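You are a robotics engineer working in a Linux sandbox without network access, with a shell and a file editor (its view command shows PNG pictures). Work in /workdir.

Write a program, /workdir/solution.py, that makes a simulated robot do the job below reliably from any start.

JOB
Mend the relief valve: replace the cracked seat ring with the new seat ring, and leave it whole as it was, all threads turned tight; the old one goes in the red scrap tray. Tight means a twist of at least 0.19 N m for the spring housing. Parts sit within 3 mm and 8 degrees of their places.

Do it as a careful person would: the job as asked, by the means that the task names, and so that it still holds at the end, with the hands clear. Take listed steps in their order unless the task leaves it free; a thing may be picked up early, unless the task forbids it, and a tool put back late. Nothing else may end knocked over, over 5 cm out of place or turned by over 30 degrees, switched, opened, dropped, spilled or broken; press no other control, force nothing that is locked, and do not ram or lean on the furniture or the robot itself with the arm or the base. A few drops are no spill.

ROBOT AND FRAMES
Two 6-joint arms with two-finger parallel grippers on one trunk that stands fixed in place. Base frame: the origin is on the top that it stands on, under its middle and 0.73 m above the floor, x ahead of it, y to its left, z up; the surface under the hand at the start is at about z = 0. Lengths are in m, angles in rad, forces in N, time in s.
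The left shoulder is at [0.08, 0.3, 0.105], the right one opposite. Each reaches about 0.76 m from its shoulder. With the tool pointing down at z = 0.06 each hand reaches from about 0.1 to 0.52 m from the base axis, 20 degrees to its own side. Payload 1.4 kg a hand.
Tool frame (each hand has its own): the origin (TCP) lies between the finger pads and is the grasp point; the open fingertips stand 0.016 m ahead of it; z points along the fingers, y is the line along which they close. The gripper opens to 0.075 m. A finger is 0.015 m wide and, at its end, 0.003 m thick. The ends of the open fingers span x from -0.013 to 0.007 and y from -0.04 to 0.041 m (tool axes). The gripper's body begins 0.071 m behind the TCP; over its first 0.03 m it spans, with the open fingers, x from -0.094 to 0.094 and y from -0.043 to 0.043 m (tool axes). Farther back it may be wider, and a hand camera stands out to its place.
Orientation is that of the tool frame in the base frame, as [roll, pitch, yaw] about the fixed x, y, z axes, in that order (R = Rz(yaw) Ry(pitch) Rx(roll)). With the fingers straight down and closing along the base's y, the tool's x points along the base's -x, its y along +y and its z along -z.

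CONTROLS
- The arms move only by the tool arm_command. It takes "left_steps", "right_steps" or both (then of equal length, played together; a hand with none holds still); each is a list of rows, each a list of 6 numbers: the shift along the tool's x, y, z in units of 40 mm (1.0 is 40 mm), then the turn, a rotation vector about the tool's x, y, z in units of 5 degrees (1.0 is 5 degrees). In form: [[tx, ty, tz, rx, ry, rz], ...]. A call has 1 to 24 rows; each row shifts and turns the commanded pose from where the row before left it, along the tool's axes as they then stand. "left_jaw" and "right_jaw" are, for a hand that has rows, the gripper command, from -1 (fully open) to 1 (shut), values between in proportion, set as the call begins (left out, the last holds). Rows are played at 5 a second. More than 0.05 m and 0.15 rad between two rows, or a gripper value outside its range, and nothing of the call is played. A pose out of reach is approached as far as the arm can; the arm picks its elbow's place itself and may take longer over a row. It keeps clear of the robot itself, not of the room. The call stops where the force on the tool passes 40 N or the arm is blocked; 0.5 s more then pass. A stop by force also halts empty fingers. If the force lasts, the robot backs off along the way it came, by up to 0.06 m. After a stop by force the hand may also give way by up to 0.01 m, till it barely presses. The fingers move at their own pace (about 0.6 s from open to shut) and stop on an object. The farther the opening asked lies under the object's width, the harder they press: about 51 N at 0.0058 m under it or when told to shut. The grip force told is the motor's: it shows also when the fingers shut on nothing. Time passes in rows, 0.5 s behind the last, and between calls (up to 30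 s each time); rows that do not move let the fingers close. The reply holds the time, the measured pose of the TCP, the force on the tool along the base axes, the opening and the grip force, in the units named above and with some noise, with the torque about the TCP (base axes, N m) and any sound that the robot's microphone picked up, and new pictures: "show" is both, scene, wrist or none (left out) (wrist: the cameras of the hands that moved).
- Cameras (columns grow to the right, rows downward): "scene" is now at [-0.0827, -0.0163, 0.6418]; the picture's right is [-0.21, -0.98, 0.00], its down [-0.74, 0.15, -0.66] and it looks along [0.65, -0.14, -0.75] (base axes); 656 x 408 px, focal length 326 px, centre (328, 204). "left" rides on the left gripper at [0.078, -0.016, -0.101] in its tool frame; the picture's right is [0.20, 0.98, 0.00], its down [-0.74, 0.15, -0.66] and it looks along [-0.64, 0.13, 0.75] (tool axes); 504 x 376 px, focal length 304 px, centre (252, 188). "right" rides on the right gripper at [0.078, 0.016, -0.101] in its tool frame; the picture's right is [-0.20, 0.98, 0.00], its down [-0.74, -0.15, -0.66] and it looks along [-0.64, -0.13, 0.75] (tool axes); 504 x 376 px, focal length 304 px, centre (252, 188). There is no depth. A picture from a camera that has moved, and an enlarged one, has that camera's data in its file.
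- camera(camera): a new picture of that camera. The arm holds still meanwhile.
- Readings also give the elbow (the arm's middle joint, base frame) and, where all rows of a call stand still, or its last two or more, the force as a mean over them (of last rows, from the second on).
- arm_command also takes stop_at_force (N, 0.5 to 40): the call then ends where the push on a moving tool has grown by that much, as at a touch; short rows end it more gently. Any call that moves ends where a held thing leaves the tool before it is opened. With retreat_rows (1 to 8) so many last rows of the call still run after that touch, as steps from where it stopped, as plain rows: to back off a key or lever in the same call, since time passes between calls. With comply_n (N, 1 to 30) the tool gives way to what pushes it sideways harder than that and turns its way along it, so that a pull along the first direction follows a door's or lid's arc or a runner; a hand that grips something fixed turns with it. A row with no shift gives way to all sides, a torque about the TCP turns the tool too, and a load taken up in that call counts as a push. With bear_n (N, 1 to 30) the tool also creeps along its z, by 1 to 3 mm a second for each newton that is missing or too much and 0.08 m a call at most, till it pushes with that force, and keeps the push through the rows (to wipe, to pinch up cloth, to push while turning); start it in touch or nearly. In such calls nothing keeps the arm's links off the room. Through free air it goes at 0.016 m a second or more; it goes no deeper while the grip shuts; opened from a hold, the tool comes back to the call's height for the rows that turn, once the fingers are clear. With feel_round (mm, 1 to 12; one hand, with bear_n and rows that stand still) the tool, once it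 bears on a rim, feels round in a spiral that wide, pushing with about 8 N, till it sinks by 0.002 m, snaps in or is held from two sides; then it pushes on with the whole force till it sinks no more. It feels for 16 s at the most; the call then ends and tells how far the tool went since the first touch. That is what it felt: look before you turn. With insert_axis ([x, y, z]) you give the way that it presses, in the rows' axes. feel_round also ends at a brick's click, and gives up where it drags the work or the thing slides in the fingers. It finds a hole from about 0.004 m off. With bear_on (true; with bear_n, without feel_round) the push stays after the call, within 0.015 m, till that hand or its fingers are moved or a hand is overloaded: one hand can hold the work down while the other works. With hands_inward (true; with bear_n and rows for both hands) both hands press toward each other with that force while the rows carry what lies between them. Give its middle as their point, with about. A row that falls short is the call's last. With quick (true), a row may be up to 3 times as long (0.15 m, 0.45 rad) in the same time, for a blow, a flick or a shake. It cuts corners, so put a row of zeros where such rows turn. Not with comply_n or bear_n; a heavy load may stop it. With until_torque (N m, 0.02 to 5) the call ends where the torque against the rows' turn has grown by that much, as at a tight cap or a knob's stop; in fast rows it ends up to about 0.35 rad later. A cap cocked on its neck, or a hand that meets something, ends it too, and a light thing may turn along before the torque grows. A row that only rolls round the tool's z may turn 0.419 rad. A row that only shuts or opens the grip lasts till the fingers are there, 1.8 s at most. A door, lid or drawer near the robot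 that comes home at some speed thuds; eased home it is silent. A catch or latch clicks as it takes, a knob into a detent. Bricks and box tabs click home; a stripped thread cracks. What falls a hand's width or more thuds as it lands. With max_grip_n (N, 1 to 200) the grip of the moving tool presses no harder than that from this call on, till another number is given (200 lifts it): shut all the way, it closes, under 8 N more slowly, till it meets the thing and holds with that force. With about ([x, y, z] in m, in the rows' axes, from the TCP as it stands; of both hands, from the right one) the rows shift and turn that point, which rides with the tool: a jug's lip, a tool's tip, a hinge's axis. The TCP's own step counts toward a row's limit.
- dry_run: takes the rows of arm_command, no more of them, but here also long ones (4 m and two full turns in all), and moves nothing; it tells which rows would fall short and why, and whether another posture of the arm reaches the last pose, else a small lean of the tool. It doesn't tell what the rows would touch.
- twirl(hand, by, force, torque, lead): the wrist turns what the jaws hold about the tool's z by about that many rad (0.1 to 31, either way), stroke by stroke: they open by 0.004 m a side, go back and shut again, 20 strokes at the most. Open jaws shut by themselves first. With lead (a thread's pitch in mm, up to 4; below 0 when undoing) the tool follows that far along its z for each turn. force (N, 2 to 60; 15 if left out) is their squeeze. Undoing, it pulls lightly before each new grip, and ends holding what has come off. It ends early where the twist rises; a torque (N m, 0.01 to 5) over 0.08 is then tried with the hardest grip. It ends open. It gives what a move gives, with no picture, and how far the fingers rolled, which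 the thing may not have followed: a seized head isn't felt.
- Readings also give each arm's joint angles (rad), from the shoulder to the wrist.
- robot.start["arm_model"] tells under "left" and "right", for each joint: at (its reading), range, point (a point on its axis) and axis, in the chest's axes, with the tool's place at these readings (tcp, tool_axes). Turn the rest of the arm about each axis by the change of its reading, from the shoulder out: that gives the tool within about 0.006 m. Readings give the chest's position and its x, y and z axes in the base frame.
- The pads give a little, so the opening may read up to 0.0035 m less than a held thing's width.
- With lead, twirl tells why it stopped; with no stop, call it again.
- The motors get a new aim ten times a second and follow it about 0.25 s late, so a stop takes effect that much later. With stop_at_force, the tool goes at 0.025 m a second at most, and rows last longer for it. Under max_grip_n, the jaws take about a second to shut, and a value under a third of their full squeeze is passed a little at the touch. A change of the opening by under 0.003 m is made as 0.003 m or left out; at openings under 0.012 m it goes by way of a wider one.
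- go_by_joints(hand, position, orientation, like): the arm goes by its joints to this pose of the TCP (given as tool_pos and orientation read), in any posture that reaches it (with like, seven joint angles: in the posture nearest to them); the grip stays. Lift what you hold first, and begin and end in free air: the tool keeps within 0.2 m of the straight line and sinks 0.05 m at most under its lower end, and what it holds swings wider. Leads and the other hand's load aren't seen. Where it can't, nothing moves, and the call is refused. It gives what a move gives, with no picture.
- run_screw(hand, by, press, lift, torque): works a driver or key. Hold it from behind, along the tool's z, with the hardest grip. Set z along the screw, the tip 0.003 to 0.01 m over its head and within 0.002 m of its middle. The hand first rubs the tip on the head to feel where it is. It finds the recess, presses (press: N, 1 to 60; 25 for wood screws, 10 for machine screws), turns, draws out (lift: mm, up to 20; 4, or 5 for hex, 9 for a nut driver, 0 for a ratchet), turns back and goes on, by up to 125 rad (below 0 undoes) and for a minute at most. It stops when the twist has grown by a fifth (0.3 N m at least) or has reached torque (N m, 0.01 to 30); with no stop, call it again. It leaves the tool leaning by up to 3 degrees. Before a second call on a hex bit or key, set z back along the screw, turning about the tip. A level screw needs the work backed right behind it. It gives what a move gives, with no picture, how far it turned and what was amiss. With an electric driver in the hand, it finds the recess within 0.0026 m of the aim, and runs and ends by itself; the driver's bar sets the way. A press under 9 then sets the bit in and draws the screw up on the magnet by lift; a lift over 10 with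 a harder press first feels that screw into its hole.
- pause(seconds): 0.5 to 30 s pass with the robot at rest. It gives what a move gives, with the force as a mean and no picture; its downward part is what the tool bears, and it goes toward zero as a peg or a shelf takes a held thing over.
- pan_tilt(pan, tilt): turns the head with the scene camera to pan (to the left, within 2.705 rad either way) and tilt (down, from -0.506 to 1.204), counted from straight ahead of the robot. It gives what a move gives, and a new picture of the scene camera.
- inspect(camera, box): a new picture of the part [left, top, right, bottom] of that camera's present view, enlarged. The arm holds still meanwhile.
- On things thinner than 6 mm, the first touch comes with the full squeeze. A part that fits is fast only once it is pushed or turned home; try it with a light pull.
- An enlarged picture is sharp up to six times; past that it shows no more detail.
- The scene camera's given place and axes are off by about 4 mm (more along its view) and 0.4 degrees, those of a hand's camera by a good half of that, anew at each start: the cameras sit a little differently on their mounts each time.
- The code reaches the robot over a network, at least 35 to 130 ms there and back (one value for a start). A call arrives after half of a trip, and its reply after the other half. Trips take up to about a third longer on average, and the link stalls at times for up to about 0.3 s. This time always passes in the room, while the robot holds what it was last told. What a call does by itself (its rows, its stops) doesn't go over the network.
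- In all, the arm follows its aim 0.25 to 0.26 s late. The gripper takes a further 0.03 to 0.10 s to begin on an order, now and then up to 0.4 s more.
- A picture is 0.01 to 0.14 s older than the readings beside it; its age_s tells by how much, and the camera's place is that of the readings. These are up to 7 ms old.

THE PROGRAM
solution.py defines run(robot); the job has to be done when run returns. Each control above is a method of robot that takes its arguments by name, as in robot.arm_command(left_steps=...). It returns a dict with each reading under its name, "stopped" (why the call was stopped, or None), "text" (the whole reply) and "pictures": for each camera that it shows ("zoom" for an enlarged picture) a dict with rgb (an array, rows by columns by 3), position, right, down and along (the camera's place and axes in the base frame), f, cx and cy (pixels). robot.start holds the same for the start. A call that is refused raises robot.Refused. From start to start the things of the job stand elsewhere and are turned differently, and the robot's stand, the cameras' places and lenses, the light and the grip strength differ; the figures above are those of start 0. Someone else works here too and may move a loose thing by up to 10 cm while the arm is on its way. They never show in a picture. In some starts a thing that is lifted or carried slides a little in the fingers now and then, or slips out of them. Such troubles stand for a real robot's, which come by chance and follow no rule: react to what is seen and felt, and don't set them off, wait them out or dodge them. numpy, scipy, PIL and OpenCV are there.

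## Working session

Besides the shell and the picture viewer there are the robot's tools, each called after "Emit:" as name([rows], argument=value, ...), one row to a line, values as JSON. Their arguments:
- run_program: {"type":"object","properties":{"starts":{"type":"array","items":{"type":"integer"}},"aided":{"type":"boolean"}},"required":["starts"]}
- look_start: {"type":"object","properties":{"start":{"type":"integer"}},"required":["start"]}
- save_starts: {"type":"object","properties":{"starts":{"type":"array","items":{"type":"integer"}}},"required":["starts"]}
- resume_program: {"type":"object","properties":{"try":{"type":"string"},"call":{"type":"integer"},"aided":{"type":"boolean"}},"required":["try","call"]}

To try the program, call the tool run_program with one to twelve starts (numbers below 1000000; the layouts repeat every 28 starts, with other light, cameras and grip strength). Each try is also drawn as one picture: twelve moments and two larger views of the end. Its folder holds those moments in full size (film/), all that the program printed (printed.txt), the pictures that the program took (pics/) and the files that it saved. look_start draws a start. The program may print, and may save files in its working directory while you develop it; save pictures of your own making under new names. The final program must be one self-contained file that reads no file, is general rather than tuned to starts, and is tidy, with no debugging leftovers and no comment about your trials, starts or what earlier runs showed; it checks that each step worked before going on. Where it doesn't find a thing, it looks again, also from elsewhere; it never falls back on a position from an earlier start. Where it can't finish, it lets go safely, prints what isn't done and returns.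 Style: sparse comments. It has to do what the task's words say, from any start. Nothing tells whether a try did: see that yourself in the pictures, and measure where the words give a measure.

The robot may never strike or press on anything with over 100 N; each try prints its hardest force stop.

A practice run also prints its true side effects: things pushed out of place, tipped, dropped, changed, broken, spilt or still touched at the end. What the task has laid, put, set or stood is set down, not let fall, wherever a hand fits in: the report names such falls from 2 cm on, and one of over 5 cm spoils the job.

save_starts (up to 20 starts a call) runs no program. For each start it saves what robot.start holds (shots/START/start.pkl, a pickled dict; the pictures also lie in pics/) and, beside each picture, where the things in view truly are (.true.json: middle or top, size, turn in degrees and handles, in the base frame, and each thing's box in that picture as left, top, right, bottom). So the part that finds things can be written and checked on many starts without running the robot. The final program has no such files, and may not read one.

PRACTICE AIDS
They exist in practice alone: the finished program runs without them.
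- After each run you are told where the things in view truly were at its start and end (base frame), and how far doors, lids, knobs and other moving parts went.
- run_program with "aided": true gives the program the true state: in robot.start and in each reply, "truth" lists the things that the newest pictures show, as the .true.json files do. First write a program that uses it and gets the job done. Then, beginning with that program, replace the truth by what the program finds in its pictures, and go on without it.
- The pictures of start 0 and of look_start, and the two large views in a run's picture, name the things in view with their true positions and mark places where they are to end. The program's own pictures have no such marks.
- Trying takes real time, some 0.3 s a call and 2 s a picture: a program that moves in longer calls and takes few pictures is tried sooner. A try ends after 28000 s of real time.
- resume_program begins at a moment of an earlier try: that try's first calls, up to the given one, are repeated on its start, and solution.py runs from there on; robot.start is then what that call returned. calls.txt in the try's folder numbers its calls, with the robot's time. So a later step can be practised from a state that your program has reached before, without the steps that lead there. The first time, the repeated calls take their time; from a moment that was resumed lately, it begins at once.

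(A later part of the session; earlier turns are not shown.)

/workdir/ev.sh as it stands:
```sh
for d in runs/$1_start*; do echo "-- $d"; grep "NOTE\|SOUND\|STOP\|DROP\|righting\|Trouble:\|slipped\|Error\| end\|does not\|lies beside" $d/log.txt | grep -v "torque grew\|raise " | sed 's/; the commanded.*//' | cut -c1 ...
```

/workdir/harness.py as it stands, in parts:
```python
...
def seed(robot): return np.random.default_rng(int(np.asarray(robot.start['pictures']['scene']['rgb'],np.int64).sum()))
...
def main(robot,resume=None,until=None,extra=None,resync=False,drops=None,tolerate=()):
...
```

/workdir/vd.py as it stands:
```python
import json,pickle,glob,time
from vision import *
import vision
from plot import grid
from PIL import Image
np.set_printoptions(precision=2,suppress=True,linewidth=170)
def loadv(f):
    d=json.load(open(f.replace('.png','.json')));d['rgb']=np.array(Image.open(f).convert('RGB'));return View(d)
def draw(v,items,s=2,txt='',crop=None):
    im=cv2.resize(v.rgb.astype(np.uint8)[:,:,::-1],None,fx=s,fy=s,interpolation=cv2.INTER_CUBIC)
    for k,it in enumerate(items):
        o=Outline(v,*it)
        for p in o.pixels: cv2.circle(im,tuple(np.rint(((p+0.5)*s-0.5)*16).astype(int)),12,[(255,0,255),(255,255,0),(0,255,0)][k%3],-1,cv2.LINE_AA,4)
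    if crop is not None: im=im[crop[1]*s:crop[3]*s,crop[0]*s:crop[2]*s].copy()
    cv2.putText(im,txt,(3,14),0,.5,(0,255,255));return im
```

```bash
cd /workdir; sh ev.sh 075; for s in 3507 3510; do sed -n '/DROP/,$p' runs/075_start$s/log.txt | grep -v "see_held\|held \[" | cut -c1-150 | head -50; done
```

```text
-- runs/075_start3500
[90 206] DROP ['remove_housing', 'spring housing'] at [211.09   0.03 163.05]
[91 207]   SOUND heard: thud
[93 211] the spring housing slipped out of the fingers
[108 224] righting 0.3 right lean [ 0.07  0.19 -0.98] to [[-0.83 -0.55  0.  ]
[157 268] righting 0.3 left lean [ 0.37  0.25 -0.89] to [[0.   0.   1.  ]
[542 764] end
-- runs/075_start3503
[100 212] DROP ['remove_housing', 'spring housing'] at [382.58  81.23 165.58]
[101 213]   SOUND heard: thud
[103 218] the spring housing slipped out of the fingers
[118 231] righting 1.2 left lean [ 0.6   0.07 -0.8 ] to [[ 0.    0.    1.  ]
[466 700] end
-- runs/075_start3507
[100 218] DROP ['remove_housing', 'spring housing'] at [264.71  93.79 162.79]
[101 219]   SOUND heard: thud
[103 223] the spring housing slipped out of the fingers
motion.Trouble: the spring housing cannot be found
[156 274] end
-- runs/075_start3508
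[83 209] DROP ['remove_housing', 'spring housing'] at [234.23 -18.88 164.96]
[84 210]   SOUND heard: thud
[86 215] the spring housing slipped out of the fingers
[101 229] righting 1.2 right lean [ 0.1   0.61 -0.79] to [[ 0.    0.    1.  ]
[472 731] end
-- runs/075_start3509
[82 210] DROP ['remove_housing', 'spring housing'] at [213.4  -16.51 165.17]
[83 211]   SOUND heard: thud
[85 216] the spring housing slipped out of the fingers
[100 229] righting 0.3 right lean [ 0.24  0.38 -0.89] to [[ 0.    0.    1.  ]
[417 677] end
-- runs/075_start3510
[87 215] DROP ['remove_housing', 'spring housing'] at [ 358.13 -137.04  161.32]
[88 216]   SOUND heard: thud
[90 220] the spring housing slipped out of the fingers
motion.Trouble: the spring housing cannot be found
[149 275] end
-- runs/075_start3511
[82 200] DROP ['remove_housing', 'spring housing'] at [ 326.9  -111.1   163.77]
[83 201]   SOUND heard: thud
[85 205] the spring housing slipped out of the fingers
[365 609] end
-- runs/075_start3512
[89 207] DROP ['remove_housing', 'spring housing'] at [211.19 -15.7  164.38]
[90 208]   SOUND heard: thud
[92 212] the spring housing slipped out of the fingers
[107 225] righting 0.3 right lean [ 0.27  0.37 -0.89] to [[ 0.    0.    1.  ]
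[407 640] end
-- runs/075_start3513
[82 204] DROP ['remove_housing', 'spring housing'] at [241.88 -17.41 164.12]
[83 206]   SOUND heard: thud
[85 211] the spring housing slipped out of the fingers
[100 225] righting 1.2 right lean [ 0.17  0.13 -0.98] to [[ 0.69 -0.72  0.  ]
[153 278] righting 0.3 right lean [-0.43  0.44 -0.79] to [[0.   0.   1.  ]
[482 741] end
-- runs/075_start3514
[83 203] DROP ['remove_housing', 'spring housing'] at [237.78 -11.81 167.72]
[84 204]   SOUND heard: thud
[86 208] the spring housing slipped out of the fingers
[101 221] righting 1.2 right lean [ 0.18  0.58 -0.79] to [[ 0.    0.    1.  ]
[422 650] end
-- runs/075_start3515
[83 208] DROP ['remove_housing', 'spring housing'] at [190.26 -30.49 166.84]
[84 209]   SOUND heard: thud
[86 214] the spring housing slipped out of the fingers
[370 635] end
-- runs/075_start3516
[94 223] DROP ['remove_housing', 'spring housing'] at [189.75   9.57 162.92]
[95 225]   NOTE right hand out of reach, approached as far as the arm can: row 1 (row 1: the arm can't take that pose from this posture; short by 0.0 m and 0.07 rad)
[95 225]   SOUND heard: thud
[97 229] the spring housing slipped out of the fingers
[112 244] righting -1.6 right lean [-0.09  0.59 -0.8 ] to [[ 0.    0.    1.  ]
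motion.Trouble: the right arm cannot reach where it has to go
[120 251] end
[100 218] DROP ['remove_housing', 'spring housing'] at [264.71  93.79 162.79]
[101 219]   SOUND heard: thud
[103 223] the spring housing slipped out of the fingers
[112 232]   fit014 find sup 0.48 [ 4.2 -4.2  0.1  0.   0.   0. ]
[113 232]   fit015 find sup 0.16 [-2.7  8.1 -0.7  0.   0.   0. ]
[114 232]   fit016 find sup 0.06 [-3.4  6.2  0.2  0.   0.   0. ]
[115 232]   fit017 find sup 0.00 [1.  1.3 0.1 0.  0.  0. ]
[120 239]   fit018 find sup 0.15 [ 0.2 -1.6  0.2  0.   0.   0. ]
[124 244]   fit019 find sup 0.01 [-0.6  1.4  0.   0.   0.   0. ]
[127 247]   fit020 find sup 0.07 [5.6 4.3 0.1 0.  0.  0. ]
[128 247]   fit021 find sup 0.15 [5.6 4.1 0.7 0.  0.  0. ]
[129 247]   fit022 find sup 0.16 [ 7.6  4.9 -0.3  0.   0.   0. ]
[135 256]   fit023 find sup 0.50 [ 3.1 -1.7  0.4  0.   0.   0. ]
[136 256]   fit024 find sup 0.19 [-3.2  9.2 -0.4  0.   0.   0. ]
[137 256]   fit025 find sup 0.04 [-3.1  2.6 -0.   0.   0.   0. ]
[138 256]   fit026 find sup 0.05 [-3.4 -1.8 -0.2  0.   0.   0. ]
[143 263]   fit027 find sup 0.49 [ 3.5 -3.6  0.1  0.   0.   0. ]
[144 263]   fit028 find sup 0.14 [-4.3  8.3 -0.5  0.   0.   0. ]
[145 263]   fit029 find sup 0.02 [ 1.  -0.3  0.   0.   0.   0. ]
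[146 263]   fit030 find sup 0.01 [-2.9  3.2  0.   0.   0.   0. ]
[148 263] Traceback (most recent call last):
  File "/workdir/harness.py", line 109, in main
    try: getattr(J,st)()
         ~~~~~~~~~~~~~^^
  File "/workdir/job.py", line 864, in remove_housing
    self.transfer(self.main, CASE, self.park_housing)
    ~~~~~~~~~~~~~^^^^^^^^^^^^^^^^^^^^^^^^^^^^^^^^^^^^
  File "/workdir/job.py", line 554, in transfer
    self.fetch(hand, part)
    ~~~~~~~~~~^^^^^^^^^^^^
  File "/workdir/job.py", line 524, in fetch
    if self.pick_up(hand, part, turn):
       ~~~~~~~~~~~~^^^^^^^^^^^^^^^^^^
  File "/workdir/job.py", line 420, in pick_up
    raise Trouble(f"the {part.name} cannot be found")
motion.Trouble: the spring housing cannot be found

[148 263] == give_up
[156 274] left offsets [-2.76  8.06 -3.2  30.11 24.54 18.14] shift [-1.68 -8.94  0.6 ]
[156 274] right offsets [ 10.3   -6.51   5.23 -23.48   5.92  59.2 ] shift [-7.52 -5.02 -0.83]
[156 274] end
[87 215] DROP ['remove_housing', 'spring housing'] at [ 358.13 -137.04  161.32]
[88 216]   SOUND heard: thud
[90 220] the spring housing slipped out of the fingers
[99 228]   fit014 find sup 0.12 [-2.9  9.9 -0.7  0.   0.   0. ]
[100 228]   fit015 find sup 0.11 [-2.   6.  -0.4  0.   0.   0. ]
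[101 228]   fit016 find sup 0.13 [ 1.5 -9.5 -0.4  0.   0.   0. ]
[102 228]   fit017 find sup 0.00 [-4.4  0.4 -0.2  0.   0.   0. ]
[112 242]   fit018 find sup 0.09 [ 1.1 -1.5  0.   0.   0.   0. ]
[113 242]   fit019 find sup 0.11 [-1.8 -1.  -0.5  0.   0.   0. ]
[114 242]   fit020 find sup 0.02 [-3.4 -1.3 -0.6  0.   0.   0. ]
[115 242]   fit021 find sup 0.09 [-7.   4.4  0.5  0.   0.   0. ]
[120 251]   fit022 find sup 0.15 [-3.3 10.  -0.8  0.   0.   0. ]
[121 251]   fit023 find sup 0.10 [-3.3  8.6 -0.6  0.   0.   0. ]
[122 251]   fit024 find sup 0.05 [ 3.5  9.2 -0.4  0.   0.   0. ]
[126 255]   fit025 find sup 0.18 [-5.3  9.  -0.9  0.   0.   0. ]
[127 255]   fit026 find sup 0.09 [-1.2  4.6 -0.3  0.   0.   0. ]
[128 255]   fit027 find sup 0.02 [-4.  -0.7 -0.2  0.   0.   0. ]
[129 255]   fit028 find sup 0.02 [4.1 4.8 0.3 0.  0.  0. ]
[136 265]   fit029 find sup 0.04 [5.4 3.4 0.4 0.  0.  0. ]
[137 265]   fit030 find sup 0.00 [-1.6  2.2 -0.1  0.   0.   0. ]
[138 265]   fit031 find sup 0.00 [ 1.6 -0.4  0.1  0.   0.   0. ]
[139 265]   fit032 find sup 0.19 [  4.6 -10.   -0.2   0.    0.    0. ]
[140 265]   fit033 find sup 0.63 [-11.8  -5.9  -1.6  15.   30.2  82.6]
[141 265] Traceback (most recent call last):
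  File "/workdir/harness.py", line 109, in main
    try: getattr(J,st)()
         ~~~~~~~~~~~~~^^
  File "/workdir/job.py", line 864, in remove_housing
    self.transfer(self.main, CASE, self.park_housing)
    ~~~~~~~~~~~~~^^^^^^^^^^^^^^^^^^^^^^^^^^^^^^^^^^^^
  File "/workdir/job.py", line 554, in transfer
    self.fetch(hand, part)
    ~~~~~~~~~~^^^^^^^^^^^^
  File "/workdir/job.py", line 524, in fetch
    if self.pick_up(hand, part, turn):
       ~~~~~~~~~~~~^^^^^^^^^^^^^^^^^^
  File "/workdir/job.py", line 420, in pick_up
    raise Trouble(f"the {part.name} cannot be found")
motion.Trouble: the spring housing cannot be found

[141 265] == give_up
[149 275] left offsets [  1.83   8.97  -3.08  30.35 -13.67 -20.33] shift [2.52 0.66 0.62]
[149 275] right offsets [ 5.17 -4.31  4.51 -1.5   6.03 31.3 ] shift [-3.07 -2.75 -0.09]
[149 275] end
```

View /workdir/runs/075_start3510/film.png

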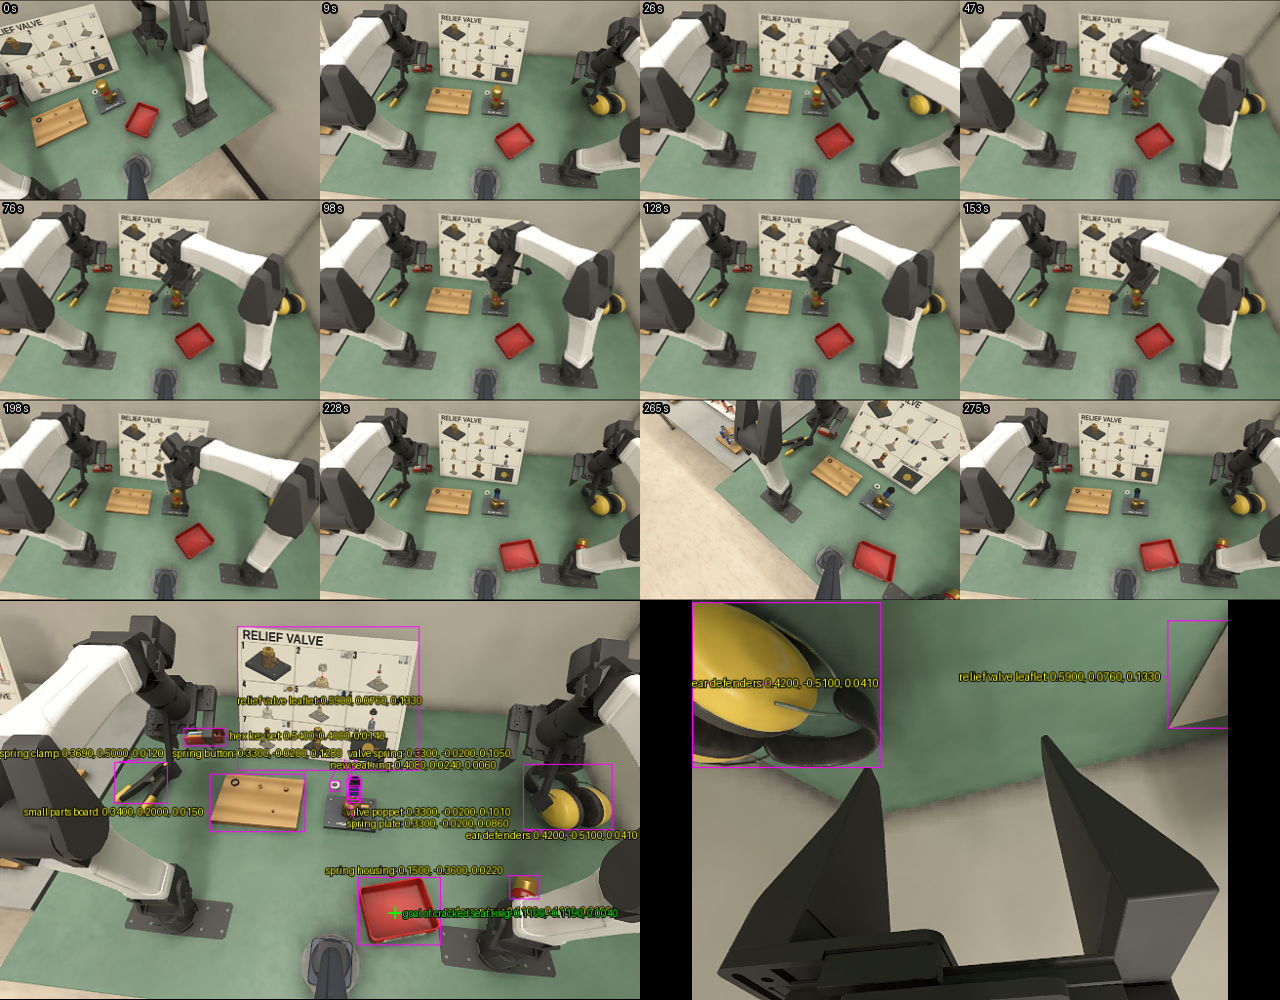

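View /workdir/runs/075_start3507/film.png

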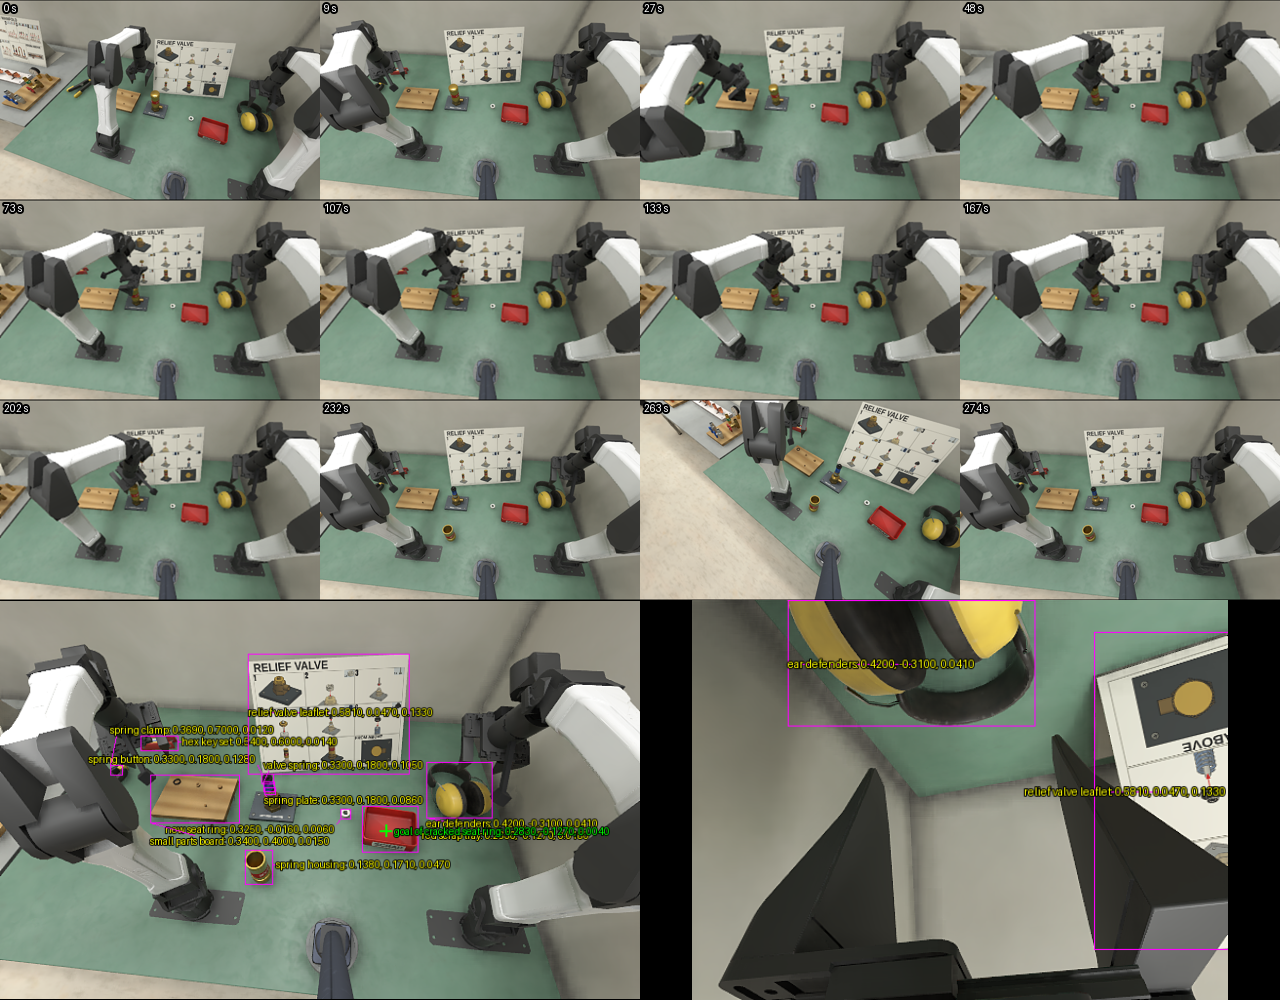

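```bash
cd /workdir; for r in 040 041 047; do cat $(ls -d runs/${r}_* | head -1)/solution.py; echo ---; done
cat > solution.py <<'E'
import sys; sys.path.insert(0,'/workdir')
import harness
def run(robot):
    g=harness.seed(robot);k=int(g.integers(4));z=g.uniform(0.03,0.12)
    plan=[[['fit_housing','spring housing',z]],
          [['fit_housing','spring housing',z],['scrap_old_ring','cracked seat ring',lambda d,h:d>0.08]],
          [['fit_new_ring','new seat ring',z],['scrap_old_ring','cracked seat ring',0.02]],
          [['fit_new_ring','new seat ring',0.1],['fit_housing','spring housing',0.03]]][k]
    harness.main(robot,drops=plan)
E
```

```text
import sys; sys.path.insert(0,'/workdir')
import harness
def run(robot):
    g=harness.seed(robot)
    harness.main(robot,until='remove_poppet',drops=[['remove_poppet','poppet and spring',g.uniform(0.008,0.07)]])
---
import sys; sys.path.insert(0,'/workdir')
import harness
def run(robot):
    g=harness.seed(robot)
    harness.main(robot,until='fit_new_ring',tolerate=['scrap_old_ring'],drops=[['scrap_old_ring','cracked seat ring',g.uniform(0.015,0.06)],['fit_new_ring','new seat ring',g.uniform(0.02,0.115)]])
---
import sys; sys.path.insert(0,'/workdir')
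import harness
def run(robot):
    g=harness.seed(robot);a,b=g.uniform(0.025,0.04),g.uniform(0.035,0.05)
    if g.random()<0.5:
        harness.main(robot,until='remove_poppet',drops=[['remove_poppet','poppet and spring',g.uniform(0.016,0.05)]+[1]*int(g.random()<0.5)])
    else:
        harness.main(robot,until='fit_new_ring',tolerate=['scrap_old_ring'],drops=[['scrap_old_ring','cracked seat ring',lambda d,z:d>a],['fit_new_ring','new seat ring',lambda d,z:d<b]])
---
```

Emit:
run_program(starts=[3517,3518,3519,3520,3521,3522,3523,3524,3525,3526,3527,3528])

```text
start 3517: the program ran to its end; ended at 672 s after 422 calls; force stops 0; side effects: none; picture: runs/076_start3517/film.png
truly, at the start (base frame, m): new seat ring middle [0.209, 0.177, 0.006], turned 59.0 degrees; spring housing middle [0.33, 0.18, 0.097], turned -90.0 degrees; scrap top [0.302, -0.095, 0.004], turned -109.0 degrees; ear defenders middle [0.42, -0.31, 0.041], turned -78.0 degrees; small parts board middle [0.34, 0.4, 0.015], turned -90.0 degrees; relief valve leaflet middle [0.589, 0.191, 0.133], turned -90.0 degrees; red scrap tray middle [0.302, -0.095, 0.018], turned -109.0 degrees; hex key set middle [0.54, 0.6, 0.014], turned -80.0 degrees; spring clamp middle [0.369, 0.7, 0.012], turned -20.0 degrees
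truly, at the end (base frame, m): spring housing middle [0.33, 0.18, 0.097], turned -90.0 degrees; cracked seat ring middle [0.303, -0.092, 0.01], turned -125.0 degrees; scrap top [0.302, -0.095, 0.004], turned -109.0 degrees; ear defenders middle [0.42, -0.31, 0.041], turned -78.0 degrees; small parts board middle [0.34, 0.4, 0.015], turned -90.0 degrees; red scrap tray middle [0.302, -0.095, 0.018], turned -109.0 degrees; spring clamp middle [0.369, 0.7, 0.012], turned -20.0 degrees; hex key set middle [0.54, 0.6, 0.014], turned -80.0 degrees; relief valve leaflet middle [0.589, 0.191, 0.133], turned -90.0 degrees

start 3518: the program ran to its end; ended at 436 s after 286 calls; force stops 0; side effects: none; picture: runs/076_start3518/film.png
truly, at the start (base frame, m): new seat ring middle [0.363, -0.134, 0.006], turned -76.0 degrees; spring housing middle [0.33, -0.02, 0.097], turned -90.0 degrees; scrap top [0.175, -0.02, 0.004], turned 104.0 degrees; small parts board middle [0.34, 0.2, 0.015], turned -90.0 degrees; hex key set middle [0.54, 0.4, 0.014], turned -80.0 degrees; spring clamp middle [0.369, 0.5, 0.012], turned -20.0 degrees; ear defenders middle [0.42, -0.51, 0.041], turned -78.0 degrees; relief valve leaflet middle [0.531, -0.001, 0.133], turned -88.0 degrees; red scrap tray middle [0.175, -0.02, 0.018], turned 104.0 degrees; air silencer middle [0.35, 0.705, 0.044], turned -90.0 degrees; wheel valve middle [0.261, 0.713, 0.045], turned -98.0 degrees
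truly, at the end (base frame, m): new seat ring middle [0.363, -0.134, 0.006], turned -76.0 degrees; valve poppet middle [0.071, -0.111, 0.032], turned -49.0 degrees; valve spring middle [0.07, -0.111, 0.036], turned -48.0 degrees; spring button middle [0.07, -0.111, 0.059], turned -48.0 degrees; spring housing middle [0.333, -0.249, 0.047], turned -104.0 degrees; cracked seat ring middle [0.242, -0.012, 0.006], turned -81.0 degrees; scrap top [0.179, -0.018, 0.004], turned 104.0 degrees; small parts board middle [0.34, 0.2, 0.015], turned -90.0 degrees; ear defenders middle [0.42, -0.51, 0.041], turned -78.0 degrees; spring clamp middle [0.369, 0.5, 0.012], turned -20.0 degrees; hex key set middle [0.54, 0.4, 0.014], turned -80.0 degrees; relief valve leaflet middle [0.531, -0.001, 0.133], turned -88.0 degrees; red scrap tray middle [0.179, -0.018, 0.018], turned 104.0 degrees
motion.Trouble: the cracked seat ring cannot be found

start 3519: the program ran to its end; ended at 773 s after 510 calls; force stops 0; side effects: none; picture: runs/076_start3519/film.png
truly, at the start (base frame, m): new seat ring middle [0.273, 0.051, 0.006], turned 44.0 degrees; spring housing middle [0.33, -0.02, 0.097], turned -90.0 degrees; scrap top [0.158, -0.069, 0.004], turned -74.0 degrees; small parts board middle [0.34, 0.2, 0.015], turned -90.0 degrees; hex key set middle [0.54, 0.4, 0.014], turned -80.0 degrees; spring clamp middle [0.369, 0.5, 0.012], turned -20.0 degrees; ear defenders middle [0.42, -0.51, 0.041], turned -78.0 degrees; relief valve leaflet middle [0.568, 0.082, 0.133], turned -95.0 degrees; red scrap tray middle [0.158, -0.069, 0.018], turned -74.0 degrees
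truly, at the end (base frame, m): spring housing middle [0.33, -0.02, 0.097], turned 128.0 degrees; cracked seat ring middle [0.159, -0.069, 0.01], turned -69.0 degrees; scrap top [0.158, -0.069, 0.004], turned -74.0 degrees; small parts board middle [0.34, 0.2, 0.015], turned -90.0 degrees; ear defenders middle [0.42, -0.51, 0.041], turned -78.0 degrees; spring clamp middle [0.369, 0.5, 0.012], turned -20.0 degrees; hex key set middle [0.54, 0.4, 0.014], turned -80.0 degrees; relief valve leaflet middle [0.568, 0.082, 0.133], turned -95.0 degrees; red scrap tray middle [0.158, -0.069, 0.018], turned -74.0 degrees

start 3520: the program ran to its end; ended at 882 s after 635 calls; force stops 0; side effects: none; picture: runs/076_start3520/film.png
truly, at the start (base frame, m): new seat ring middle [0.227, 0.034, 0.006], turned 146.0 degrees; spring housing middle [0.33, -0.02, 0.097], turned -90.0 degrees; scrap top [0.35, -0.198, 0.004], turned 61.0 degrees; red scrap tray middle [0.35, -0.198, 0.018], turned 61.0 degrees; small parts board middle [0.34, 0.2, 0.015], turned -90.0 degrees; hex key set middle [0.54, 0.4, 0.014], turned -80.0 degrees; spring clamp middle [0.369, 0.5, 0.012], turned -20.0 degrees; ear defenders middle [0.42, -0.51, 0.041], turned -78.0 degrees; relief valve leaflet middle [0.59, -0.141, 0.133], turned -89.0 degrees
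truly, at the end (base frame, m): spring housing middle [0.33, -0.02, 0.097], turned -91.0 degrees; cracked seat ring middle [0.352, -0.198, 0.01], turned -118.0 degrees; scrap top [0.35, -0.198, 0.004], turned 61.0 degrees; small parts board middle [0.34, 0.2, 0.015], turned -90.0 degrees; ear defenders middle [0.42, -0.51, 0.041], turned -78.0 degrees; red scrap tray middle [0.35, -0.198, 0.018], turned 61.0 degrees; spring clamp middle [0.369, 0.5, 0.012], turned -20.0 degrees; hex key set middle [0.54, 0.4, 0.014], turned -80.0 degrees; relief valve leaflet middle [0.59, -0.141, 0.133], turned -89.0 degrees

start 3521: the program ran to its end; ended at 517 s after 427 calls; force stops 0; side effects: rf seat old was dropped, not set down; picture: runs/076_start3521/film.png
truly, at the start (base frame, m): spring housing middle [0.33, -0.02, 0.097], turned -90.0 degrees; scrap top [0.233, -0.197, 0.004], turned 107.0 degrees; small parts board middle [0.34, 0.2, 0.015], turned -90.0 degrees; hex key set middle [0.54, 0.4, 0.014], turned -80.0 degrees; red scrap tray middle [0.233, -0.197, 0.018], turned 107.0 degrees; spring clamp middle [0.369, 0.5, 0.012], turned -20.0 degrees; ear defenders middle [0.42, -0.51, 0.041], turned -78.0 degrees; relief valve leaflet middle [0.58, -0.014, 0.133], turned -85.0 degrees
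truly, at the end (base frame, m): new seat ring middle [0.423, -0.015, 0.006], turned 14.0 degrees; valve poppet middle [0.19, -0.031, 0.032], turned -106.0 degrees; spring plate middle [0.19, -0.031, 0.017], turned -106.0 degrees; valve spring middle [0.19, -0.031, 0.036], turned -106.0 degrees; spring button middle [0.19, -0.031, 0.059], turned -106.0 degrees; spring housing middle [0.397, -0.143, 0.047], turned -114.0 degrees; cracked seat ring middle [0.347, -0.161, 0.013], turned 113.0 degrees; scrap top [0.233, -0.197, 0.004], turned 107.0 degrees; small parts board middle [0.34, 0.2, 0.015], turned -90.0 degrees; ear defenders middle [0.42, -0.51, 0.041], turned -78.0 degrees; spring clamp middle [0.369, 0.5, 0.012], turned -20.0 degrees; hex key set middle [0.54, 0.4, 0.014], turned -80.0 degrees; red scrap tray middle [0.233, -0.197, 0.018], turned 107.0 degrees; relief valve leaflet middle [0.58, -0.014, 0.133], turned -85.0 degrees
motion.Trouble: the cracked seat ring cannot be got hold of

start 3522: the program ran to its end; ended at 639 s after 404 calls; force stops 0; side effects: none; picture: runs/076_start3522/film.png
truly, at the start (base frame, m): new seat ring middle [0.207, -0.13, 0.006], turned 178.0 degrees; spring housing middle [0.33, -0.02, 0.097], turned -90.0 degrees; scrap top [0.356, -0.214, 0.004], turned 54.0 degrees; red scrap tray middle [0.356, -0.214, 0.018], turned 54.0 degrees; small parts board middle [0.34, 0.2, 0.015], turned -90.0 degrees; hex key set middle [0.54, 0.4, 0.014], turned -80.0 degrees; spring clamp middle [0.369, 0.5, 0.012], turned -20.0 degrees; ear defenders middle [0.42, -0.51, 0.041], turned -78.0 degrees; relief valve leaflet middle [0.577, -0.035, 0.133], turned -81.0 degrees; air silencer middle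 [0.35, 0.705, 0.044], turned -90.0 degrees; wheel valve middle [0.261, 0.713, 0.045], turned -98.0 degrees
truly, at the end (base frame, m): spring housing middle [0.33, -0.02, 0.097], turned -91.0 degrees; cracked seat ring middle [0.361, -0.212, 0.01], turned -120.0 degrees; scrap top [0.356, -0.214, 0.004], turned 54.0 degrees; red scrap tray middle [0.356, -0.214, 0.018], turned 54.0 degrees; small parts board middle [0.34, 0.2, 0.015], turned -90.0 degrees; ear defenders middle [0.42, -0.51, 0.041], turned -78.0 degrees; spring clamp middle [0.369, 0.5, 0.012], turned -20.0 degrees; hex key set middle [0.54, 0.4, 0.014], turned -80.0 degrees; relief valve leaflet middle [0.577, -0.035, 0.133], turned -81.0 degrees

start 3523: the program ran to its end; ended at 296 s after 153 calls; force stops 0; side effects: none; picture: runs/076_start3523/film.png
truly, at the start (base frame, m): new seat ring middle [0.27, -0.077, 0.006], turned 69.0 degrees; spring housing middle [0.33, -0.02, 0.097], turned -90.0 degrees; scrap top [0.282, -0.246, 0.004], turned 106.0 degrees; small parts board middle [0.34, 0.2, 0.015], turned -90.0 degrees; red scrap tray middle [0.282, -0.246, 0.018], turned 106.0 degrees; hex key set middle [0.54, 0.4, 0.014], turned -80.0 degrees; spring clamp middle [0.369, 0.5, 0.012], turned -20.0 degrees; ear defenders middle [0.42, -0.51, 0.041], turned -78.0 degrees; relief valve leaflet middle [0.59, -0.105, 0.133], turned -95.0 degrees
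truly, at the end (base frame, m): new seat ring middle [0.27, -0.077, 0.006], turned 69.0 degrees; valve poppet middle [0.385, 0.026, 0.018], turned -45.0 degrees; spring plate middle [0.373, 0.018, 0.024], turned -36.0 degrees; valve spring middle [0.407, 0.038, 0.011], turned -59.0 degrees; spring button middle [0.487, 0.141, 0.009], turned -46.0 degrees; spring housing middle [0.181, 0.005, 0.047], turned -59.0 degrees; cracked seat ring middle [0.358, 0.009, 0.03], turned -38.0 degrees; scrap top [0.282, -0.246, 0.004], turned 106.0 degrees; small parts board middle [0.34, 0.2, 0.015], turned -90.0 degrees; red scrap tray middle [0.282, -0.246, 0.018], turned 106.0 degrees; ear defenders middle [0.42, -0.51, 0.041], turned -78.0 degrees; spring clamp middle [0.369, 0.5, 0.012], turned -20.0 degrees; hex key set middle [0.54, 0.4, 0.014], turned -80.0 degrees; relief valve leaflet middle [0.59, -0.105, 0.133], turned -95.0 degrees
motion.Trouble: the poppet and spring cannot be found

start 3524: the program ran to its end; ended at 406 s after 292 calls; force stops 0; side effects: none; picture: runs/076_start3524/film.png
truly, at the start (base frame, m): new seat ring middle [0.24, -0.07, 0.006], turned -138.0 degrees; spring housing middle [0.33, -0.02, 0.097], turned -90.0 degrees; scrap top [0.324, -0.229, 0.004], turned 126.0 degrees; red scrap tray middle [0.324, -0.229, 0.018], turned 126.0 degrees; small parts board middle [0.34, 0.2, 0.015], turned -90.0 degrees; hex key set middle [0.54, 0.4, 0.014], turned -80.0 degrees; spring clamp middle [0.369, 0.5, 0.012], turned -20.0 degrees; ear defenders middle [0.42, -0.51, 0.041], turned -78.0 degrees; relief valve leaflet middle [0.6, -0.049, 0.133], turned -86.0 degrees
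truly, at the end (base frame, m): new seat ring middle [0.33, -0.02, 0.068], turned -131.0 degrees; valve poppet middle [0.331, -0.021, 0.101], turned -87.0 degrees; spring plate middle [0.331, -0.021, 0.086], turned -87.0 degrees; valve spring middle [0.331, -0.021, 0.105], turned -87.0 degrees; spring button middle [0.33, -0.021, 0.128], turned -87.0 degrees; spring housing middle [0.414, -0.032, 0.021], turned -25.0 degrees; cracked seat ring middle [0.325, -0.232, 0.01], turned -120.0 degrees; scrap top [0.326, -0.236, 0.004], turned 126.0 degrees; red scrap tray middle [0.326, -0.236, 0.018], turned 126.0 degrees; small parts board middle [0.34, 0.2, 0.015], turned -90.0 degrees; ear defenders middle [0.42, -0.51, 0.041], turned -78.0 degrees; spring clamp middle [0.369, 0.5, 0.012], turned -20.0 degrees; hex key set middle [0.54, 0.4, 0.014], turned -80.0 degrees; relief valve leaflet middle [0.618, -0.045, 0.133], turned -85.0 degrees
motion.Trouble: the spring housing lies where no hand can take it

start 3525: the program ran to its end; ended at 382 s after 270 calls; force stops 0; side effects: none; picture: runs/076_start3525/film.png
truly, at the start (base frame, m): new seat ring middle [0.231, 0.088, 0.006], turned -81.0 degrees; spring housing middle [0.33, 0.18, 0.097], turned -90.0 degrees; scrap top [0.249, -0.084, 0.004], turned -74.0 degrees; ear defenders middle [0.42, -0.31, 0.041], turned -78.0 degrees; small parts board middle [0.34, 0.4, 0.015], turned -90.0 degrees; relief valve leaflet middle [0.572, 0.092, 0.133], turned -93.0 degrees; red scrap tray middle [0.249, -0.084, 0.018], turned -74.0 degrees; hex key set middle [0.54, 0.6, 0.014], turned -80.0 degrees; spring clamp middle [0.369, 0.7, 0.012], turned -20.0 degrees
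truly, at the end (base frame, m): new seat ring middle [0.257, 0.089, 0.006], turned -77.0 degrees; valve spring middle [0.139, 0.115, 0.036], turned -58.0 degrees; spring button middle [0.139, 0.115, 0.059], turned -58.0 degrees; spring housing middle [0.389, 0.049, 0.047], turned -101.0 degrees; cracked seat ring middle [0.251, -0.08, 0.01], turned -126.0 degrees; scrap top [0.249, -0.084, 0.004], turned -74.0 degrees; ear defenders middle [0.42, -0.31, 0.041], turned -78.0 degrees; small parts board middle [0.34, 0.4, 0.015], turned -90.0 degrees; red scrap tray middle [0.249, -0.084, 0.018], turned -74.0 degrees; hex key set middle [0.54, 0.6, 0.014], turned -80.0 degrees; relief valve leaflet middle [0.572, 0.092, 0.133], turned -93.0 degrees
motion.Trouble: the new seat ring lies where no hand can take it

start 3526: the program ran to its end; ended at 667 s after 404 calls; force stops 0; side effects: none; picture: runs/076_start3526/film.png
truly, at the start (base frame, m): spring housing middle [0.33, -0.02, 0.097], turned -90.0 degrees; scrap top [0.323, -0.255, 0.004], turned -117.0 degrees; red scrap tray middle [0.323, -0.255, 0.018], turned -117.0 degrees; small parts board middle [0.34, 0.2, 0.015], turned -90.0 degrees; hex key set middle [0.54, 0.4, 0.014], turned -80.0 degrees; spring clamp middle [0.369, 0.5, 0.012], turned -20.0 degrees; ear defenders middle [0.42, -0.51, 0.041], turned -78.0 degrees; relief valve leaflet middle [0.624, 0.027, 0.133], turned -89.0 degrees
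truly, at the end (base frame, m): spring housing middle [0.33, -0.02, 0.097], turned -90.0 degrees; cracked seat ring middle [0.322, -0.259, 0.01], turned -123.0 degrees; scrap top [0.325, -0.263, 0.004], turned -117.0 degrees; red scrap tray middle [0.325, -0.263, 0.018], turned -117.0 degrees; small parts board middle [0.34, 0.2, 0.015], turned -90.0 degrees; ear defenders middle [0.42, -0.51, 0.041], turned -78.0 degrees; spring clamp middle [0.369, 0.5, 0.012], turned -20.0 degrees; hex key set middle [0.54, 0.4, 0.014], turned -80.0 degrees; relief valve leaflet middle [0.624, 0.027, 0.133], turned -89.0 degrees

start 3527: the program ran to its end; ended at 663 s after 419 calls; force stops 0; side effects: none; picture: runs/076_start3527/film.png
truly, at the start (base frame, m): new seat ring middle [0.257, 0.035, 0.006], turned -170.0 degrees; spring housing middle [0.33, 0.18, 0.097], turned -90.0 degrees; scrap top [0.281, -0.084, 0.004], turned -75.0 degrees; ear defenders middle [0.42, -0.31, 0.041], turned -78.0 degrees; small parts board middle [0.34, 0.4, 0.015], turned -90.0 degrees; relief valve leaflet middle [0.565, 0.151, 0.133], turned -100.0 degrees; red scrap tray middle [0.281, -0.084, 0.018], turned -75.0 degrees; hex key set middle [0.54, 0.6, 0.014], turned -80.0 degrees; spring clamp middle [0.369, 0.7, 0.012], turned -20.0 degrees
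truly, at the end (base frame, m): spring housing middle [0.33, 0.18, 0.097], turned -91.0 degrees; cracked seat ring middle [0.283, -0.079, 0.01], turned -132.0 degrees; scrap top [0.281, -0.084, 0.004], turned -75.0 degrees; ear defenders middle [0.42, -0.31, 0.041], turned -78.0 degrees; small parts board middle [0.34, 0.4, 0.015], turned -90.0 degrees; red scrap tray middle [0.281, -0.084, 0.018], turned -75.0 degrees; spring clamp middle [0.369, 0.7, 0.012], turned -20.0 degrees; hex key set middle [0.54, 0.6, 0.014], turned -80.0 degrees; relief valve leaflet middle [0.565, 0.151, 0.133], turned -100.0 degrees

start 3528: the program ran to its end; ended at 773 s after 514 calls; force stops 0; side effects: none; picture: runs/076_start3528/film.png
truly, at the start (base frame, m): spring housing middle [0.33, -0.02, 0.097], turned -90.0 degrees; scrap top [0.259, -0.209, 0.004], turned -99.0 degrees; small parts board middle [0.34, 0.2, 0.015], turned -90.0 degrees; red scrap tray middle [0.259, -0.209, 0.018], turned -99.0 degrees; hex key set middle [0.54, 0.4, 0.014], turned -80.0 degrees; spring clamp middle [0.369, 0.5, 0.012], turned -20.0 degrees; ear defenders middle [0.42, -0.51, 0.041], turned -78.0 degrees; relief valve leaflet middle [0.572, -0.092, 0.133], turned -87.0 degrees
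truly, at the end (base frame, m): spring housing middle [0.33, -0.02, 0.097], turned -91.0 degrees; cracked seat ring middle [0.261, -0.21, 0.01], turned -112.0 degrees; scrap top [0.259, -0.209, 0.004], turned -99.0 degrees; small parts board middle [0.34, 0.2, 0.015], turned -90.0 degrees; ear defenders middle [0.42, -0.51, 0.041], turned -78.0 degrees; red scrap tray middle [0.259, -0.209, 0.018], turned -99.0 degrees; spring clamp middle [0.369, 0.5, 0.012], turned -20.0 degrees; hex key set middle [0.54, 0.4, 0.014], turned -80.0 degrees; relief valve leaflet middle [0.572, -0.092, 0.133], turned -87.0 degrees
```

```bash
cd /workdir; sh ev.sh 076
```

```text
-- runs/076_start3517
[175 306] DROP ['fit_new_ring', 'new seat ring'] at [208.18 180.92 122.32]
[176 307]   SOUND heard: thud
[178 312] the new seat ring slipped out of the fingers
[282 405] DROP ['fit_housing', 'spring housing'] at [373.53  50.54  12.88]
[422 672] end
-- runs/076_start3518
[134 272] DROP ['scrap_old_ring', 'cracked seat ring'] at [237.93 -10.12 122.9 ]
[135 273]   SOUND heard: thud
[137 278] the cracked seat ring slipped out of the fingers
motion.Trouble: the cracked seat ring cannot be found
[286 436] end
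-- runs/076_start3519
[163 306] DROP ['fit_new_ring', 'new seat ring'] at [276.83  47.72 121.34]
[164 307]   SOUND heard: thud
[166 312] the new seat ring slipped out of the fingers
[189 326] righting -0.6 right lean [ 0.25  0.4  -0.88] to [[-0.54 -0.01  0.84]
[339 467] DROP ['fit_housing', 'spring housing'] at [ 359.04 -158.43   34.75]
[342 473] the spring housing slipped out of the fingers
[358 487] righting 1.2 right lean [ 0.42  0.17 -0.89] to [[ 0.    0.    1.  ]
[510 773] end
-- runs/076_start3520
[139 274] DROP ['scrap_old_ring', 'cracked seat ring'] at [332.42 -14.96  73.33]
[192 332] DROP ['fit_new_ring', 'new seat ring'] at [227.66  37.02  53.35]
[195 338] the new seat ring slipped out of the fingers
[219 354] righting 0.3 right lean [-0.01  0.02 -1.  ] to [[ 0.88 -0.47  0.  ]
[326 451] righting 1.2 right lean [-0.26  0.04 -0.97] to [[ 0.89 -0.46  0.  ]
[635 882] end
-- runs/076_start3521
[138 260] DROP ['scrap_old_ring', 'cracked seat ring'] at [299.25 -91.63 122.75]
[139 262]   SOUND heard: thud
[141 266] the cracked seat ring slipped out of the fingers
[161 277] righting -1.6 right lean [ 0.31  0.14 -0.94] to [[ 0.84 -0.55  0.  ]
[343 433] righting -0.6 right lean [ 0.31  0.13 -0.94] to [[ 0.83 -0.56  0.  ]
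motion.Trouble: the cracked seat ring cannot be got hold of
[427 517] end
-- runs/076_start3522
[163 286] DROP ['fit_new_ring', 'new seat ring'] at [ 209.41 -131.84  102.22]
[164 288]   SOUND heard: thud
[166 292] the new seat ring slipped out of the fingers
[272 382] DROP ['fit_housing', 'spring housing'] at [196.47  -4.77  39.75]
[275 388] the spring housing slipped out of the fingers
[404 638] end
-- runs/076_start3523
[114 248] the poppet and spring slipped out of the fingers
[119 256]   SOUND heard: thud
motion.Trouble: the poppet and spring cannot be found
[153 295] end
-- runs/076_start3524
[254 366] DROP ['fit_housing', 'spring housing'] at [ 430.68 -129.11   92.07]
[255 367]   SOUND heard: thud
[257 371] the spring housing slipped out of the fingers
    hand, goal, way = self.plan_righting(fallen(part), pose)
  File "/workdir/job.py", line 471, in plan_righting
motion.Trouble: the spring housing lies where no hand can take it
[292 406] end
-- runs/076_start3525
[152 266] DROP ['scrap_old_ring', 'cracked seat ring'] at [333.18 180.18  87.29]
[155 272] the cracked seat ring slipped out of the fingers
[223 338] DROP ['fit_new_ring', 'new seat ring'] at [253.67  93.66 119.85]
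[224 340]   SOUND heard: thud
[226 344] the new seat ring slipped out of the fingers
    hand, goal, way = self.plan_righting(fallen(part), pose)
  File "/workdir/job.py", line 471, in plan_righting
motion.Trouble: the new seat ring lies where no hand can take it
[270 382] end
-- runs/076_start3526
[136 273] DROP ['scrap_old_ring', 'cracked seat ring'] at [333.44 -18.57  72.26]
[161 304]   STOP arm_command stopped in row 6 (right hand): the held thing left the tool
[198 342] DROP ['fit_new_ring', 'new seat ring'] at [427.21 -28.13 119.86]
[199 343]   SOUND heard: thud
[201 348] the new seat ring slipped out of the fingers
[404 666] end
-- runs/076_start3527
[142 266] DROP ['scrap_old_ring', 'cracked seat ring'] at [325.69 182.6   86.77]
[145 272] the cracked seat ring slipped out of the fingers
[218 345] DROP ['fit_new_ring', 'new seat ring'] at [249.9  33.8  56.8]
[221 350] the new seat ring slipped out of the fingers
[419 663] end
-- runs/076_start3528
[237 354] DROP ['fit_housing', 'spring housing'] at [180.06 -21.28  94.66]
[238 356]   SOUND heard: thud
[240 360] the spring housing slipped out of the fingers
[255 373] righting -0.6 right lean [-0.23 -0.32 -0.92] to [[ 0.36 -0.93  0.  ]
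[306 421] righting 1.2 left lean [ 0.01 -0.02 -1.  ] to [[ 0.71  0.7   0.  ]
[514 773] end
```

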